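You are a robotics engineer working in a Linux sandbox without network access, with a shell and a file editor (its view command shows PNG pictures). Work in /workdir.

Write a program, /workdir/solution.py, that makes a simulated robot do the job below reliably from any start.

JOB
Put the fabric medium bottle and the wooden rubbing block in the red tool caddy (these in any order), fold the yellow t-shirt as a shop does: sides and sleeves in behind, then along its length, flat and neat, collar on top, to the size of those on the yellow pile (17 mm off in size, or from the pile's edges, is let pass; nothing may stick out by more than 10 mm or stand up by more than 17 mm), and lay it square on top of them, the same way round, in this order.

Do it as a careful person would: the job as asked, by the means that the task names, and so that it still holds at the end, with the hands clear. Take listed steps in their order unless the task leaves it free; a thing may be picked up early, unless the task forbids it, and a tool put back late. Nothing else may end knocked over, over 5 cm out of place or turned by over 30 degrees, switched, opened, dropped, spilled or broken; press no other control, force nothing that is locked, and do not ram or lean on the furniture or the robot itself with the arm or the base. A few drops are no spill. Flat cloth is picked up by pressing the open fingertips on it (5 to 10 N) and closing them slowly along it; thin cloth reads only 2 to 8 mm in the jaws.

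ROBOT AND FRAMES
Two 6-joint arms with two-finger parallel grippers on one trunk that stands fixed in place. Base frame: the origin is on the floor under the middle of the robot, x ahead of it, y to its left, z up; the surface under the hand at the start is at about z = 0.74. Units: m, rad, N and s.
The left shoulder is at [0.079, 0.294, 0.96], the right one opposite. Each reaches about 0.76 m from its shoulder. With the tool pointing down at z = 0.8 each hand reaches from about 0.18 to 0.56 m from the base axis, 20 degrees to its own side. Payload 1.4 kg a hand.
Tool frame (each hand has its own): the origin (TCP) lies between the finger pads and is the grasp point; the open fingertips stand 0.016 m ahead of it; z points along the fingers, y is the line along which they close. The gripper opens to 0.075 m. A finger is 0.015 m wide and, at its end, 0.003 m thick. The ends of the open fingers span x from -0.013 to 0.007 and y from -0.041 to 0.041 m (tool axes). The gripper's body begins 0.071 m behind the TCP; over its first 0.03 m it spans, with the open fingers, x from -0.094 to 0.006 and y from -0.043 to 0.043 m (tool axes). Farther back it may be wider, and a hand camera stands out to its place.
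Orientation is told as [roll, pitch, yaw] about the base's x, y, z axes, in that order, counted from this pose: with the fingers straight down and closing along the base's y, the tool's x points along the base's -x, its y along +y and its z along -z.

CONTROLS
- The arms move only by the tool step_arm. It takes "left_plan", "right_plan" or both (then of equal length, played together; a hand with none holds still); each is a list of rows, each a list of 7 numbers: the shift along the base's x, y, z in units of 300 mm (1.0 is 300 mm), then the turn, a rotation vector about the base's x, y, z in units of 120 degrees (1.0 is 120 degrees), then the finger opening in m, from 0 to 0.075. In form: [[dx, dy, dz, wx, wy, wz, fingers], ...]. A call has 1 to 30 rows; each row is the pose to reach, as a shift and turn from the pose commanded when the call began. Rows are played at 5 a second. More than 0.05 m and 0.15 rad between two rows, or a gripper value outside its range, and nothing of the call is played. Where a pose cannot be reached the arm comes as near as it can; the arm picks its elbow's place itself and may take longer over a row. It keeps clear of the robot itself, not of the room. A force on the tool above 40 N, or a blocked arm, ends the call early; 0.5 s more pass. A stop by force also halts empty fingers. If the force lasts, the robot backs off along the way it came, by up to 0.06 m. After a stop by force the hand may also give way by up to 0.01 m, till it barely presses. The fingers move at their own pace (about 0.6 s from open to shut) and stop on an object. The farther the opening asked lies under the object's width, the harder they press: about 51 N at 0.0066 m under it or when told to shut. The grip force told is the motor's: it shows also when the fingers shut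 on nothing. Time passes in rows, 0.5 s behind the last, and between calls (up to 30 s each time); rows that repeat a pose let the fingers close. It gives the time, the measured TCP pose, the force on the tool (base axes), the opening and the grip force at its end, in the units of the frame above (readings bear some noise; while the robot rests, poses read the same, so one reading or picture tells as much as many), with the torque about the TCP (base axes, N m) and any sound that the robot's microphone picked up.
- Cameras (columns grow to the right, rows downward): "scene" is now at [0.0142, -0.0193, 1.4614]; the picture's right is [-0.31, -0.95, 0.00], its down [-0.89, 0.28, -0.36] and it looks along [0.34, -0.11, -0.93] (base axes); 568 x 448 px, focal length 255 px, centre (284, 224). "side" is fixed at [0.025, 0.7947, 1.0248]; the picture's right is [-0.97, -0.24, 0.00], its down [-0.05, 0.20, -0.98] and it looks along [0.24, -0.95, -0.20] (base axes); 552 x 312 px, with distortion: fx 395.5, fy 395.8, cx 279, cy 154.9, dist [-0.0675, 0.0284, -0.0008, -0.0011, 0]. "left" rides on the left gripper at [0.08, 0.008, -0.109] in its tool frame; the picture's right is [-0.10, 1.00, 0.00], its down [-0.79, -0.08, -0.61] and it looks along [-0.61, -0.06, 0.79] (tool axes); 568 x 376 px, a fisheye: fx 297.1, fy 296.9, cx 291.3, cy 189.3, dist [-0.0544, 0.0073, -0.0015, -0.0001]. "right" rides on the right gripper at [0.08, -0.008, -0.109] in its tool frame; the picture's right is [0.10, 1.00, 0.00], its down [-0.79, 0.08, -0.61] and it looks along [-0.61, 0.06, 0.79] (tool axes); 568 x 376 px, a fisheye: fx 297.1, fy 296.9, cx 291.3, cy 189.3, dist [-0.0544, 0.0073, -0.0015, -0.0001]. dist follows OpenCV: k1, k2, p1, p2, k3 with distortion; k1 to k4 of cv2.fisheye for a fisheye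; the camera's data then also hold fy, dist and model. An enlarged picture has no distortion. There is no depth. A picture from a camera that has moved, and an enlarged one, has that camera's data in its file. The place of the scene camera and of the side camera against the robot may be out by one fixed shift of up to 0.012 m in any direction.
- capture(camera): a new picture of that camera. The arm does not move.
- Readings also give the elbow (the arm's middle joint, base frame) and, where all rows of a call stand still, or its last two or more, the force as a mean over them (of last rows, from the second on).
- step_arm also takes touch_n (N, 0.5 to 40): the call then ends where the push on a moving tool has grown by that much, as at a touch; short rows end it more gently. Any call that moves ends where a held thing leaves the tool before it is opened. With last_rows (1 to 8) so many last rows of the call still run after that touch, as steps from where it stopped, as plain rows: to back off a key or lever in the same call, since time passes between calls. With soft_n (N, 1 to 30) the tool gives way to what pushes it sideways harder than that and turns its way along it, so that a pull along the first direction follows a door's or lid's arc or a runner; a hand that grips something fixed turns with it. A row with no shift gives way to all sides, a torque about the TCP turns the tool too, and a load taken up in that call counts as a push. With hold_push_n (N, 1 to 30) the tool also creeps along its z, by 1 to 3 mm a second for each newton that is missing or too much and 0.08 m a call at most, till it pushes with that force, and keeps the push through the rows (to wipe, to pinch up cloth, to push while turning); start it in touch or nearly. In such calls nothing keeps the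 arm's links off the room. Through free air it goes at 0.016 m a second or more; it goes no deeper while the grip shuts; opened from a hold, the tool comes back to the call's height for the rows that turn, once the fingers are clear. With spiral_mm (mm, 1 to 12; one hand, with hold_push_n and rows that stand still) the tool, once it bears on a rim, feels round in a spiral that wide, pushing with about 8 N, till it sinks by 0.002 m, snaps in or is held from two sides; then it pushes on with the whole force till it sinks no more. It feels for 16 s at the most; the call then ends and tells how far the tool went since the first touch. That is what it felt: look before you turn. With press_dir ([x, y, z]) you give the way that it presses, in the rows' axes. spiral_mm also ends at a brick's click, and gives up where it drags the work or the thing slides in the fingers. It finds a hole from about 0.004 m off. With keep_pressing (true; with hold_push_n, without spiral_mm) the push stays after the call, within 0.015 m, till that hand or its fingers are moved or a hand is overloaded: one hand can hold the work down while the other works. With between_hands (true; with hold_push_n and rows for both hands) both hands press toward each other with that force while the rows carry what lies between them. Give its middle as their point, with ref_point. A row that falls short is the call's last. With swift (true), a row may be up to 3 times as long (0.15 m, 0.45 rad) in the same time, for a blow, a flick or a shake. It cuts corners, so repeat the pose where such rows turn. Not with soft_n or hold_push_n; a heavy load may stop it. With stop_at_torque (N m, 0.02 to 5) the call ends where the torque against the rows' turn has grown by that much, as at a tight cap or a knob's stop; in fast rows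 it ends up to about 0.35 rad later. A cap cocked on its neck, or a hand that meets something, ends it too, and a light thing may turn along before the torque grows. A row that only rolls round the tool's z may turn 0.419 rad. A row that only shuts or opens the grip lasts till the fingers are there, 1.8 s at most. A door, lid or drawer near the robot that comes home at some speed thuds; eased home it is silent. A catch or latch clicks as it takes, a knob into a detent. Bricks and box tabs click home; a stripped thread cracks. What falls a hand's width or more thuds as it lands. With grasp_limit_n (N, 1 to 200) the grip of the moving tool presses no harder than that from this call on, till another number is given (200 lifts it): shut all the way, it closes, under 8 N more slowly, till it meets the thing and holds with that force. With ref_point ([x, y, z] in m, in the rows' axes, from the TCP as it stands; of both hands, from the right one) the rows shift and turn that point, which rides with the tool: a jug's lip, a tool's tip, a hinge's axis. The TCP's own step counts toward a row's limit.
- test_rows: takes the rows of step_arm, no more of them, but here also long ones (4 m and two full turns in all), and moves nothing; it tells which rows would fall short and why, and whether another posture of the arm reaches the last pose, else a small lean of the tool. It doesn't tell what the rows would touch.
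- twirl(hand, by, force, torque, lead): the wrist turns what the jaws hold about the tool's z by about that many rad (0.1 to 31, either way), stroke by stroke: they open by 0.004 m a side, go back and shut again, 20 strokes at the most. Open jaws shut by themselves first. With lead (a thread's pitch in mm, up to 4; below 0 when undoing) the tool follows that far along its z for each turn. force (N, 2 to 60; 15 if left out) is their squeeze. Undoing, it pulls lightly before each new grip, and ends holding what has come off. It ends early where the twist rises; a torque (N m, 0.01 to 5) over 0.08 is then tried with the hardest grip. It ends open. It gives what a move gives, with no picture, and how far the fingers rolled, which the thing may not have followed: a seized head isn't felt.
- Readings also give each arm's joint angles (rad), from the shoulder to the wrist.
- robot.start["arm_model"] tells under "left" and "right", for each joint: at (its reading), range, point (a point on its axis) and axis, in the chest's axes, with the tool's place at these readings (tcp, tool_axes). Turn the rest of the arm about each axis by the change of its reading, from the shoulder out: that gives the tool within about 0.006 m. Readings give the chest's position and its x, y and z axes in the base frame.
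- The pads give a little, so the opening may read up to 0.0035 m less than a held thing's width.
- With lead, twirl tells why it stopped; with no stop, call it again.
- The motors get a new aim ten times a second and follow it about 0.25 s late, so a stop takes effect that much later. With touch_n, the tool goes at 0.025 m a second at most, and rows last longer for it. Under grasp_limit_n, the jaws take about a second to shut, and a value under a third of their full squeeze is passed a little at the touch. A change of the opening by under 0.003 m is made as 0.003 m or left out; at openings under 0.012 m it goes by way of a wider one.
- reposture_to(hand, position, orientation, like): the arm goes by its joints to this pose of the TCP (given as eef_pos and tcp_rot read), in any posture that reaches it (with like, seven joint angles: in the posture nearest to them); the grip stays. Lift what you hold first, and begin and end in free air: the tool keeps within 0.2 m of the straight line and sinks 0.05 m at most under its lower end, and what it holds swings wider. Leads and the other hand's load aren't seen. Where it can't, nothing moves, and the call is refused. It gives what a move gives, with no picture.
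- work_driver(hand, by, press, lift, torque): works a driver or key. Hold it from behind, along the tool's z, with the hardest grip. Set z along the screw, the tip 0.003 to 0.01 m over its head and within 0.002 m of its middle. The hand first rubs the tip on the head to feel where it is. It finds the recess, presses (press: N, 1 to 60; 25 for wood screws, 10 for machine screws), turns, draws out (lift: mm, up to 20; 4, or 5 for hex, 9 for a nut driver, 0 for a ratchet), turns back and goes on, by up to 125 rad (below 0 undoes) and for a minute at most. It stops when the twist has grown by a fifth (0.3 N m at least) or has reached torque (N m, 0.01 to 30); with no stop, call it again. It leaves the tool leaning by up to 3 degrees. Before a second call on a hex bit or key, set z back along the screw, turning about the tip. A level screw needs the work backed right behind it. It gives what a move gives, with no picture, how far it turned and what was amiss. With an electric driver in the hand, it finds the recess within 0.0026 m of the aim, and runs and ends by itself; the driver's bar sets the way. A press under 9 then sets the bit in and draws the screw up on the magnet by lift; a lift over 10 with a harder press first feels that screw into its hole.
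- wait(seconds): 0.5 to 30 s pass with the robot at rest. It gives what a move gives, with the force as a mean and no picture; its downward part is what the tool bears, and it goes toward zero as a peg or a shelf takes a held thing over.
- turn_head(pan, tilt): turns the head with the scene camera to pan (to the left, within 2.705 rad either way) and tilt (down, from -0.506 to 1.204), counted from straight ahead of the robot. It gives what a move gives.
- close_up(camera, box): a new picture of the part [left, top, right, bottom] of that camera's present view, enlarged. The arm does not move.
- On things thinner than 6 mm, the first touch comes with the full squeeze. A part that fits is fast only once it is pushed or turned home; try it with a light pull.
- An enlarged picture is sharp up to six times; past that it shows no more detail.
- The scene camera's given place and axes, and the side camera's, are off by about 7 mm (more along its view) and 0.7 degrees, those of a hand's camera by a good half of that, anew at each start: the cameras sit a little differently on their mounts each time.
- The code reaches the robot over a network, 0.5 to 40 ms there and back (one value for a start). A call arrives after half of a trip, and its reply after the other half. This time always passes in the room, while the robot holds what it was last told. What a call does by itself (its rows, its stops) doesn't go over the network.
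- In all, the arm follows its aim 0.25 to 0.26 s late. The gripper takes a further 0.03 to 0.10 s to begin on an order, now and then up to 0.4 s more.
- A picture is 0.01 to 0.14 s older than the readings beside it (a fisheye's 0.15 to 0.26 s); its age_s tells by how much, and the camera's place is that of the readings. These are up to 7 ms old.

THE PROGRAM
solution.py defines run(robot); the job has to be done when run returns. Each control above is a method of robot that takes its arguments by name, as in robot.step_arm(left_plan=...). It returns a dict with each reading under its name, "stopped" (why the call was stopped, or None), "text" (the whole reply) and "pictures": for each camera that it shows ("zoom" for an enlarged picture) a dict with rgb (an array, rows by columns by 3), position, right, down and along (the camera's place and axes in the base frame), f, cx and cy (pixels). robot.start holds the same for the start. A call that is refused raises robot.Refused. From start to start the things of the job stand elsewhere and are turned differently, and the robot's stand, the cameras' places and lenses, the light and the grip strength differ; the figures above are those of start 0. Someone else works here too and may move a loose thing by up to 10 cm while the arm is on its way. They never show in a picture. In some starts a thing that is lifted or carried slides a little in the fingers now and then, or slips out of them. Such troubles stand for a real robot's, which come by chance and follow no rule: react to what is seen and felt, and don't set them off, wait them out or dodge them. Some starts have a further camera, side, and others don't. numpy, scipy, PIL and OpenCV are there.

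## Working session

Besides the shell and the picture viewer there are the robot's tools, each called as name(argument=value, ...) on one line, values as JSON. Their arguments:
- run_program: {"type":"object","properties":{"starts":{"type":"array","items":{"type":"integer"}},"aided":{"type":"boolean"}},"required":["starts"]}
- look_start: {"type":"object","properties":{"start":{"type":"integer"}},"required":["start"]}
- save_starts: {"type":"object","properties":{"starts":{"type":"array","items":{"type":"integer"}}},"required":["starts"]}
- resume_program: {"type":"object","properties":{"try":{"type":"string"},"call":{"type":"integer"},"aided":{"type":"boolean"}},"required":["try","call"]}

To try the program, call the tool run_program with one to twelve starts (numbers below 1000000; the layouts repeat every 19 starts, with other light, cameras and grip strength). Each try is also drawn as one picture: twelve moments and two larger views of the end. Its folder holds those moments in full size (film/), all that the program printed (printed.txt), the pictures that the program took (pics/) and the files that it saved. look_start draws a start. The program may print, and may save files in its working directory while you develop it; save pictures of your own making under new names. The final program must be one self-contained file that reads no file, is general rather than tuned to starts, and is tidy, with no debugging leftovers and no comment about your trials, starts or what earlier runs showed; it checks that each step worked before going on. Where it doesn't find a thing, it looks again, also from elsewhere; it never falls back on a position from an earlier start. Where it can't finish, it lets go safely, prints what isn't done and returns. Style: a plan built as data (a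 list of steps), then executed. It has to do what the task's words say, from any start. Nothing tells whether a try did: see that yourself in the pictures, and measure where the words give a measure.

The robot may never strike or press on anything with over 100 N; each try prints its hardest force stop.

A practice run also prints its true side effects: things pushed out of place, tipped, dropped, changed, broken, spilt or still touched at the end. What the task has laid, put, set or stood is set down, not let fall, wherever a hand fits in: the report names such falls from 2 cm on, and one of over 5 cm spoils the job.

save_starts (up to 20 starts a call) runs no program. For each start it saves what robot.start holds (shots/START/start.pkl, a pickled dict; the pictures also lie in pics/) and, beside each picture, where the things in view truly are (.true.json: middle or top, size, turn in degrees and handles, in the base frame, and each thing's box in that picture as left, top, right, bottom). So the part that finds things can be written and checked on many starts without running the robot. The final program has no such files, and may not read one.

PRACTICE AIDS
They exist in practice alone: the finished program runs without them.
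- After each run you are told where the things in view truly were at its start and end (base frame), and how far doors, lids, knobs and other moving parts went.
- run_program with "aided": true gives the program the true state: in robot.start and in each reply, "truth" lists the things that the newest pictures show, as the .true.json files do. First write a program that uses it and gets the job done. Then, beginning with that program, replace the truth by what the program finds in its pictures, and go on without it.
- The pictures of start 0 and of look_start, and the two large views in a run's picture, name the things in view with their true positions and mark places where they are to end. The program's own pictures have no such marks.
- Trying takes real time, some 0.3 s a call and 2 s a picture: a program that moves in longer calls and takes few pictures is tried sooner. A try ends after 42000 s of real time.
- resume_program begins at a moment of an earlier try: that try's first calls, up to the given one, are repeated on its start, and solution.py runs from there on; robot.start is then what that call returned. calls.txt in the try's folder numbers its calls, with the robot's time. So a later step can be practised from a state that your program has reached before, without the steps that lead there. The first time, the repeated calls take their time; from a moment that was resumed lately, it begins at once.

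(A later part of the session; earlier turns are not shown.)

```bash
cd /workdir; ls; ls dev; wc -l src/*.py; cat solution.py
```

```text
__pycache__
dev
main.py
pics
runs
shots
solution.py
src
start0
__pycache__
an1.py
an10.py
an11.py
an12.py
an13.py
an14.py
an15.py
an16.py
an17.py
an2.py
an20.py
an21.py
an22.py
an23.py
an24.py
an25.py
an3.py
an30.py
an31.py
an32.py
an33.py
an4.py
an40.py
an41.py
an42.py
an43.py
an44.py
an45.py
an5.py
an50.py
an51.py
an52.py
an6.py
an60.py
an61.py
an62.py
an63.py
an64.py
an7.py
an8.py
an9.py
build.sh
cal.pkl
cam.py
dry.py
dry_stubs.py
errs.pkl
fin.py
grid.py
harness.py
hk.py
kin.py
kin0.py
kv.py
lg.sh
lib.py
m_a.png
m_b.png
main_018.py
main_021.py
mock.py
mont.py
om.py
see.py
sheet.py
sol019.py
sol025.py
sol027.py
sol028.py
sol031.py
sol032.py
sol034.py
src_021
src_026
src_027
src_031
src_033
src_034
src_old
t.png
t1.png
t_print.py
zo.py
  100 src/a_head.py
  200 src/b_view.py
   90 src/c_find.py
  275 src/d_arms.py
  292 src/e_job.py
  487 src/f_fold.py
   27 src/g_run.py
 1471 total
import sys; sys.path.insert(0,'/workdir/dev')
from harness import *
def side(spy,pts):
    if 'sv' not in spy.__dict__:
        try: spy.sv=M.View(spy.capture(camera='side')['pictures']['side'])
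        except spy.Refused: spy.sv=None
    if spy.sv is None: return
    px=spy.sv.project(np.array(pts)); lo=np.maximum(px.min(0),0).astype(int); hi=np.minimum(px.max(0),(552,312)).astype(int)
    spy.close_up(camera='side',box=[*lo.tolist(),*hi.tolist()])
def hook(job,tag):
    spy=job.robot; log('HOOK',tag)
    if tag=='reversal': side(spy,[(.2,-.09,.72),(.75,-.09,.72),(.2,-.09,1.0)]); job.look((.17,.75,-.35,.1)); spy.capture(camera='left')
    elif tag=='strip': side(spy,[(.2,-.04,.72),(.75,-.04,.72),(.2,-.2,.85)])
    else:
        x,y=job.pile.origin if tag in('laid','done','home') else job.shirt.at((-.115,0))
        side(spy,[(x-.16,y+.1,.73),(x+.16,y+.1,.73),(x-.16,y-.1,.88),(x+.16,y-.1,.88)])
        if tag in('done',): job.look((x-.17,x+.17,y-.17,y+.17))
    spy.wait(seconds=.5); truth(spy,tag)
M.Job.hook=hook
def run(robot):
    drive(robot)
```

```bash
cd /workdir; cat src/a_head.py src/b_view.py src/c_find.py
```

```text
"""Put the bottle and the block in the caddy, fold the t-shirt and lay it on the pile.

The shirt lies face up, so each fold is made by pinching its line at both ends, lifting it until
the part to be hidden hangs free, and laying the line down over that part. The last fold needs
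both hands over the pile, so the pile is drawn in for it and slid back to its place afterwards.

Points are in the base frame, in metres; angles are in degrees.
"""
import copy
import itertools
from dataclasses import dataclass, replace

import cv2
import numpy as np
from scipy import ndimage
from scipy.spatial import cKDTree
from scipy.spatial.transform import Rotation

HANDS = ("left", "right")
SIDES = {"left": 1, "right": -1}
UP = np.array([0.0, 0.0, 1.0])
LEVEL = np.diag([1.0, 1.0, 0.0])
CORNERS = np.array([(0.5, 0.5), (0.5, -0.5), (-0.5, -0.5), (-0.5, 0.5)])

TABLE_Z = 0.74
CLOTH_Z = 0.743
PILE_Z = 0.78
TABLE_AREA = (0.15, 0.90, -0.85, 0.45)


class Trouble(Exception):
    """A step did not work and cannot be put right."""


# ---------------------------------------------------------------- geometry

def unit(angle):
    return np.array([np.cos(np.radians(angle)), np.sin(np.radians(angle))])


def heading(vector):
    return float(np.degrees(np.arctan2(vector[1], vector[0])))


def raised(points, z):
    """Plane points at height z."""
    points = np.asarray(points, float)[..., :2]
    return np.concatenate([points, np.full(points.shape[:-1] + (1,), z)], -1)


def box_round(points, margin):
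    """(least x, greatest x, least y, greatest y) round some points."""
    points = np.atleast_2d(points)[:, :2]
    low, high = points.min(0) - margin, points.max(0) + margin
    return low[0], high[0], low[1], high[1]


def normed(vectors):
    return vectors / (np.linalg.norm(vectors, axis=-1, keepdims=True) + 1e-12)


def trace(corners, z, step=0.002):
    """An outline along some corners, with the cloth on its left: rows of x, y, z and the way into the cloth."""
    corners = np.asarray(corners)
    points = np.vstack([np.linspace(a, b, 1 + int(np.linalg.norm(b - a) / step), endpoint=False)
                        for a, b in zip(corners, corners[1:])])
    return np.hstack([raised(points, z), normed(np.gradient(points, axis=0))[:, ::-1] * [-1, 1]])


@dataclass(frozen=True)
class Frame:
    """A place on the table with a direction: u runs along it, v to the left of it."""
    origin: np.ndarray
    angle: float

    @property
    def axes(self):
        return np.array([unit(self.angle), unit(self.angle + 90)])

    def at(self, uv):
        return self.origin + np.asarray(uv, float) @ self.axes

    def local(self, points):
        return (np.asarray(points, float)[..., :2] - self.origin) @ self.axes.T

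    def shifted(self, uv):
        return Frame(self.at(uv), self.angle)

    def place(self, outline):
        """An outline given in this frame, in the base frame."""
        return np.column_stack([self.at(outline[:, :2]), outline[:, 2], outline[:, 3:] @ self.axes])


def rectangle(points):
    """The least rectangle round some points: its frame (u along the longer side), length and width."""
    centre, size, angle = cv2.minAreaRect((points * 1000).astype(np.float32))
    if size[0] < size[1]:
        size, angle = size[::-1], angle + 90
    return Frame(np.array(centre) / 1000, (angle + 90) % 180 - 90), size[0] / 1000, size[1] / 1000


# ---------------------------------------------------------------- pictures

# Each colour is a test on log(red / green) and log(green / blue), balanced on the green table top.
TABLE_COLOUR = (-0.28, 0.28)
COLOURS = {
    "table": lambda red, yellow: (red < -0.11) & (yellow > 0.08) & (yellow < 0.55),
    "cool": lambda red, yellow: (red < -0.08) & (yellow < 0.55),
    "cloth": lambda red, yellow: (red > -0.1) & (yellow > 0.54) & (yellow - red > 0.42),
    "orange": lambda red, yellow: (red > 0.3) & (yellow > 0.45),
    "print": lambda red, yellow: (red < 0.12) & (yellow < 0.28),
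    "caddy": lambda red, yellow: (red > 0.55) & (yellow > -0.05) & (yellow < 0.55),
    "cap": lambda red, yellow: (red > 0.22) & (yellow < -0.04),
    "wood": lambda red, yellow: (red > 0.04) & (red < 0.55) & (yellow > 0.24) & (yellow < 0.66) & (abs(yellow - red - 0.26) < 0.26),
}


def down_to(rise, rays):
    """How far some rays have gone in the plane when they have risen by so much."""
    return rays[..., :2] * rise / np.minimum(rays[..., 2:], -1e-3)


class View:
    """A picture with its camera."""

    def __init__(self, picture):
        self.position = np.array(picture["position"], float)
        self.axes = np.array([picture[name] for name in ("right", "down", "along")], float)
        self.focal = np.array([picture["f"], picture.get("fy", picture["f"])], float)
        self.centre = np.array([picture["cx"], picture["cy"]], float)
        self.fisheye = picture["dist"] if picture.get("model") == "fisheye" else None
        logs = np.log(cv2.GaussianBlur(np.asarray(picture["rgb"], np.float32), (0, 0), 0.9) + 4)
        self.light = logs.mean(2)
        self.redness = logs[..., 0] - logs[..., 1]
        self.yellowness = logs[..., 1] - logs[..., 2]
        table = self.colour("table")
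        if table.mean() > 0.02:
            self.redness += TABLE_COLOUR[0] - np.median(self.redness[table])
            self.yellowness += TABLE_COLOUR[1] - np.median(self.yellowness[table])
        overexposed = logs[..., 0] > np.log(252)
        self.redness[overexposed] = np.maximum(self.redness[overexposed], 0.1)

    def moved(self, motion, about):
        """The same picture, its camera shifted by motion[:3] and turned about a point by motion[3:]."""
        turn = Rotation.from_rotvec(motion[3:]).as_matrix()
        view = copy.copy(self)
        view.position = about + turn @ (self.position - about) + motion[:3]
        view.axes = self.axes @ turn.T
        return view

    def _lens(self, angle):
        return angle * (1 + sum(k * angle ** (2 * i + 2) for i, k in enumerate(self.fisheye)))

    def project(self, points):
        seen = (np.asarray(points, float) - self.position) @ self.axes.T
        if self.fisheye is None:
            return self.centre + self.focal * seen[..., :2] / np.maximum(seen[..., 2:], 1e-4)
        radius = np.linalg.norm(seen[..., :2], axis=-1, keepdims=True) + 1e-12
        angle = np.minimum(np.arctan2(radius, seen[..., 2:]), 1.6)
        return self.centre + self.focal * seen[..., :2] / radius * self._lens(angle)

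    def rays(self, pixels):
        """The directions in which some pixels look."""
        rays = (pixels - self.centre) / self.focal
        if self.fisheye is None:
            return raised(rays, 1.0) @ self.axes
        radius = np.linalg.norm(rays, axis=-1, keepdims=True) + 1e-12
        angles = np.linspace(0, 1.6, 400)
        angle = np.interp(radius, self._lens(angles), angles)
        return np.concatenate([rays / radius * np.sin(angle), np.cos(angle)], -1) @ self.axes

    def ground(self, pixels, z):
        """Where the rays of some pixels meet the level z."""
        return self.position[:2] + down_to(z - self.position[2], self.rays(pixels))

    def sample(self, image, points):
        """What an image of this view holds at some points in space."""
        columns, rows = self.project(points).astype(int).T
        return image.take(np.ravel_multi_index((rows, columns), image.shape, mode="clip"))

    def colour(self, name):
        """The pixels of one of the COLOURS."""
        return COLOURS[name](self.redness, self.yellowness) & (self.light > np.log(24))

    def patches(self, mask, box, heights, least_area, cell=0.001):
        """Connected sets of plane points that show on the mask at all the heights, the largest first."""
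        grid = np.stack(np.meshgrid(np.arange(box[0], box[1], cell), np.arange(box[2], box[3], cell),
                                    indexing="ij"), -1)
        mask = mask.astype(np.float32)
        hit = np.ones(grid.shape[:2], bool)
        for z in heights:
            pixels = (self.project(raised(grid, z)) - 0.5).astype(np.float32)
            hit &= cv2.remap(mask, pixels[..., 0], pixels[..., 1], cv2.INTER_LINEAR) > 0.5
        hit = ndimage.binary_opening(ndimage.binary_fill_holes(hit), iterations=2)
        labels, _ = ndimage.label(hit)
        areas = np.bincount(labels.ravel())[1:] * cell ** 2
        return [grid[labels == k + 1] for k in np.argsort(-areas) if areas[k] >= least_area]

    def cloth_edges(self):
        """Where the yellow cloth meets the green table or the blue print: rows of a pixel and the way into the cloth."""
        yellow = ndimage.binary_erosion(self.colour("cloth") & (self.light > np.log(45)), iterations=2)
        if not yellow.any():
            return np.zeros((0, 4))
        warmth = self.redness + self.yellowness
        level = warmth - np.median(warmth[yellow]) + 0.5
        cool = ndimage.binary_erosion(self.colour("cool"))
        near = ndimage.maximum_filter(yellow, 13) & ndimage.maximum_filter(cool, 33)
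        inward = normed(np.stack(np.gradient(cv2.GaussianBlur(level, (0, 0), 1.5))[::-1], -1))
        here, found = level[:-1, :-1], []
        for step, there in (((1, 0), level[:-1, 1:]), ((0, 1), level[1:, :-1])):
            rows, columns = np.nonzero((here * there < 0) & near[:-1, :-1])
            part = here[rows, columns] / (here[rows, columns] - there[rows, columns])
            found.append(np.hstack([np.stack([columns, rows], -1) + 0.5 + np.outer(part, step), inward[rows, columns]]))
        return np.concatenate(found)

    def outline(self, edges, z):
        """Edges of the picture as an outline at height z."""
        points = self.ground(edges[:, :2], z)
        along = self.ground(edges[:, :2] + edges[:, :1:-1] * [-1, 1], z) - points
        return np.hstack([raised(points, z), normed(along)[:, ::-1] * [-1, 1]])

    def fingertip(self, guess, reach=36):
        """The pixel at the top of the dark finger that stands up near a guess."""
        left, top = (guess - reach).astype(int)
        light = np.exp(self.light[top:top + 3 * reach, left:left + 2 * reach])
        dark = np.percentile(light, 6)
        labels, _ = ndimage.label(light < dark + 0.45 * (np.percentile(light[:reach // 2], 25) - dark))
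        rows, columns = np.nonzero(labels == np.bincount(labels[-1], minlength=2)[1:].argmax() + 1)
        return np.array([left + columns[rows < rows.min() + 3].mean(), top + rows.min()]) + 0.5 if len(rows) else guess


def camera_shift(view, fingertips):
    """How far a hand's camera sits from its given place, to judge by its two fingertips; None if they are unclear."""
    expected = view.project(fingertips)
    misses = (np.array([view.fingertip(pixel) for pixel in expected]) - expected).ravel()
    slopes = np.stack([(view.project(fingertips - nudge) - expected).ravel() / 0.001 for nudge in np.eye(3) * 0.001], 1)
    shift = np.linalg.solve(slopes.T @ slopes + np.eye(3) / 0.005 ** 2, slopes.T @ misses)
    return shift if np.abs(misses - slopes @ shift).max() < 2 and np.linalg.norm(shift) < 0.025 else None


@dataclass(frozen=True)
class Fit:
    """A motion of a camera that lays an outline on the edges that it shows; `knowledge` is the inverse of its covariance."""
    motion: np.ndarray
    knowledge: np.ndarray
    matched: int
    cost: float


def rough_motions(view, edges, outline, about, doubt):
    """Of many likely motions of a camera, the few that bring most edge pixels near an outline."""
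    spread = np.sqrt(np.diag(doubt))
    if spread.max() < 0.019:
        return []
    motions = np.random.default_rng(0).uniform(-3, 3, (1500, 6)) * np.where(spread > 0.019, spread, 0)
    turns = Rotation.from_rotvec(motions[:, 3:]).as_matrix()
    places = (about + turns @ (view.position - about) + motions[:, :3])[:, None]
    rises, edges = outline[:, 2].mean() - places[..., 2:], edges[::1 + len(edges) // 150]
    runs = down_to(rises, view.rays(edges[:, :2]) @ turns.transpose(0, 2, 1))
    inward = np.broadcast_to(view.outline(edges, CLOTH_Z)[:, 3:], runs.shape)
    gaps, _ = cKDTree(outline[:, [0, 1, 3, 4]] * [1, 1, 0.01, 0.01]).query(
        np.dstack([places[..., :2] + runs, 0.01 * inward]), distance_upper_bound=0.06)
    angles = gaps / np.hypot(np.linalg.norm(runs, axis=2), rises[..., 0])
    costs = np.minimum(angles / 0.05, 1).mean(1) + 0.004 * np.square(motions / spread).sum(1)
    return motions[costs.argsort()[:4]]


def refined(motion, view, edges, outline, about, doubt, noise):
    """The best fit near a given motion."""
    prior, onward = np.linalg.inv(doubt), raised(outline[:, :2:-1] * [0.001, -0.001], 0.0)
    for slack in (14, 10, 7, 7, 5, 5, 3.5, 3.5, 2.5, 2.5):
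        now = view.moved(motion, about)
        pixels = now.project(outline[:, :3])
        normals = normed(now.project(outline[:, :3] + onward) - pixels)[:, ::-1] * [1, -1]
        gaps, nearest = cKDTree(np.hstack([pixels, 10 * normals])).query(edges * [1, 1, 10, 10])
        points, pixels, normals = outline[nearest, :3], pixels[nearest], normals[nearest]
        misses = ((edges[:, :2] - pixels) * normals).sum(1)
        gaps = np.maximum(abs(misses), gaps - 4)
        slopes = np.stack([((view.moved(motion + nudge, about).project(points) - pixels) * normals).sum(1) / 1e-4
                           for nudge in np.eye(6) * 1e-4], 1)
        weights = (noise * np.hypot(1, 0.0027 * slopes[:, 2]) * (1 + (gaps / slack) ** 2)) ** -2
        knowledge = slopes.T @ (slopes * weights[:, None])
        motion = motion + np.linalg.solve(knowledge + prior, slopes.T @ (weights * misses) - prior @ motion)
    return Fit(motion, knowledge, 2 * int((gaps < 2.5).sum()), np.minimum(gaps / 5, 1).sum() + 2 * motion @ prior @ motion)


def register(view, outline, about, doubt, noise=3.0):
    """The best fit of an outline. doubt is the covariance of the camera's motion, noise that of an edge, in pixels."""
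    edges = view.cloth_edges()[::2]
    if len(edges) < 20:
        return Fit(np.zeros(6), np.zeros((6, 6)), 0, np.inf)
    return min((refined(start, view, edges, outline, about, doubt, noise)
                for start in (np.zeros(6), *rough_motions(view, edges, outline, about, doubt))), key=lambda fit: fit.cost)


def chart(view, box, z):
    """The cloth edges that a view shows inside a box, as an outline at height z."""
    outline = view.outline(view.cloth_edges(), z)
    outline = outline[(outline[:, :2] > box[::2]).all(1) & (outline[:, :2] < box[1::2]).all(1)]
    return outline[np.unique(np.round(outline[:, :2] / 0.0015), axis=0, return_index=True)[1]]

# ---------------------------------------------------------------- finding things

# The left half of the flat shirt: u from the hem to the collar, v from the middle line.
HALF_SHIRT = np.array([(0, 0), (0, 0.1665), (0.2605, 0.1665), (0.2463, 0.2037), (0.336, 0.26), (0.345, 0.255),
                       (0.398, 0.1645), (0.4263, 0.0943), (0.4364, 0.0683), (0.4496, 0.0544),
                       (0.438, 0.035), (0.434, 0)])
SHIRT_OUTLINE = trace(np.vstack([HALF_SHIRT * [1, -1], HALF_SHIRT[-2::-1]]), CLOTH_Z)
SHIRT_LENGTH, SHIRT_MIDDLE, PRINT_ON_SHIRT = 0.45, np.array([0.227, 0.0]), np.array([0.276, 0.017])
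PRINT_FROM_COLLAR = PRINT_ON_SHIRT - (SHIRT_LENGTH, 0)

# A shirt of the pile, from its middle: its four sides and the oval of its print.
FOLDED_LENGTH, FOLDED_WIDTH = 0.227, 0.184
PRINT_ON_PILE, PRINT_RADII = np.array([-0.057, 0.017]), np.array([0.0355, 0.057])
CIRCLE = unit(np.arange(0, 360, 2)).T
PILE_FLANKS = {1: [(0.085, 0.089), (-0.1, 0.08)], -1: [(-0.09, -0.087), (-0.07, -0.09), (-0.01, -0.094), (0.087, -0.091)]}
PILE_COLLAR = [(0.087, -0.091), (0.0914, -0.085), (0.099, -0.058), (0.109, -0.044), (0.102, -0.025),
               (0.0974, 0.002), (0.102, 0.035), (0.1095, 0.053), (0.103, 0.06)]
PILE_FOLD = [(-0.103, 0.08), (-0.109, 0.04), (-0.112, 0), (-0.109, -0.05), (-0.1, -0.082)]
PILE_TOP = np.vstack([trace(PILE_COLLAR, PILE_Z - 0.009), trace(PRINT_ON_PILE + CIRCLE[::-1] * PRINT_RADII, PILE_Z - 0.002, 1)])
# The pile's outline for the scene camera, and for a camera low on its left (1) or right (-1).
PILE_OUTLINE = np.vstack([PILE_TOP, trace(PILE_FLANKS[-1], PILE_Z - 0.009)])
PILE_FROM = {side: np.vstack([PILE_TOP, trace(PILE_FOLD, PILE_Z - 0.007), trace(PILE_FLANKS[-side], PILE_Z - 0.003),
                              trace(PILE_FLANKS[side], TABLE_Z + 0.006)]) for side in (1, -1)}

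CADDY_SIZE, CADDY_HEIGHT = np.array([0.19, 0.13]), 0.04


def cloth_patches(view, box, heights, least_area, cell=0.001):
    cloth = view.colour("cloth") | view.colour("orange")
    if not cloth.any():
        return []
    lit = view.light > np.percentile(view.light[cloth], 75) - 1.0
    return view.patches(ndimage.binary_closing(cloth & lit, iterations=2), box, heights, least_area, cell)


def guess_shirt(view):
    """A rough frame for the flat shirt: the origin in the middle of the hem, u toward the collar."""
    patches = cloth_patches(view, TABLE_AREA, [CLOTH_Z], 0.12, cell=0.003)
    if not patches:
        return None
    edges = cKDTree(chart(view, box_round(patches[0], 0.02), CLOTH_Z)[:, :2])
    frames = [Frame(patches[0].mean(0), angle).shifted(-SHIRT_MIDDLE) for angle in range(-180, 180, 4)]
    return min(frames, key=lambda frame: np.minimum(edges.query(frame.at(SHIRT_OUTLINE[::4, :2]))[0], 0.03).mean())


def fit_outline(view, guess, outline, tilt=1e-4, least=200):
    """The frame in which an outline lies on the cloth, and the error in the camera's height and tilt that it shows."""
    fit = register(view, guess.place(outline), view.position, np.diag([0.03, 0.03, tilt, tilt, tilt, 0.1]) ** 2)
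    if fit.matched < least:
        return None
    turn, foot = -np.degrees(fit.motion[5]), view.position[:2]
    frame = Frame(Frame(foot, turn).at(guess.origin - foot - fit.motion[:2]), guess.angle + turn)
    return frame, fit.motion * [0, 0, 1, 1, 1, 0]


def find_prints(view, box, z):
    """The frames of the blue ovals on the shirts' chests: u toward the collar, the long axis along v."""
    on_cloth = ndimage.binary_fill_holes(view.colour("cloth") | view.colour("orange"))
    for oval in view.patches(ndimage.binary_closing(view.colour("print") & on_cloth, iterations=2), box, [z], 0.004):
        spreads, axes = np.linalg.eigh(np.cov(oval.T))
        if 2 * np.sqrt(spreads[1]) < 1.3 * PRINT_RADII[1]:
            yield Frame(oval.mean(0), (heading(axes[:, 0]) + 90) % 180 - 90)


def find_caddy(view, box):
    for patch in view.patches(ndimage.binary_closing(view.colour("caddy"), iterations=3), box,
                              [TABLE_Z + 0.008, TABLE_Z + CADDY_HEIGHT - 0.002], 0.008, cell=0.002):
        frame, *size = rectangle(patch)
        if np.abs(size - CADDY_SIZE).max() < 0.028:
            return frame
    return None


def find_bottle(view, box):
    """The frame of the standing bottle, found by its cap, the brightest pink patch."""
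    caps = [patch for patch in view.patches(view.colour("cap"), box, [TABLE_Z + 0.094, TABLE_Z + 0.1], 0.00015)
            if rectangle(patch)[1] < 0.04]
    caps.sort(key=lambda patch: view.sample(view.light, raised(patch, TABLE_Z + 0.1)).mean())
    return Frame(caps[-1].mean(0), 0.0) if caps else None


def find_block(view, box):
    """The frame of the block, u along its length."""
    wood = ndimage.binary_closing(view.colour("wood") & ~view.colour("cloth"), iterations=2)
    for patch in view.patches(wood, box, [TABLE_Z + 0.024, TABLE_Z + 0.034], 0.0015):
        frame, length, width = rectangle(patch)
        if 0.05 < length < 0.09 and 0.028 < width < 0.058:
            return frame
    return None
```

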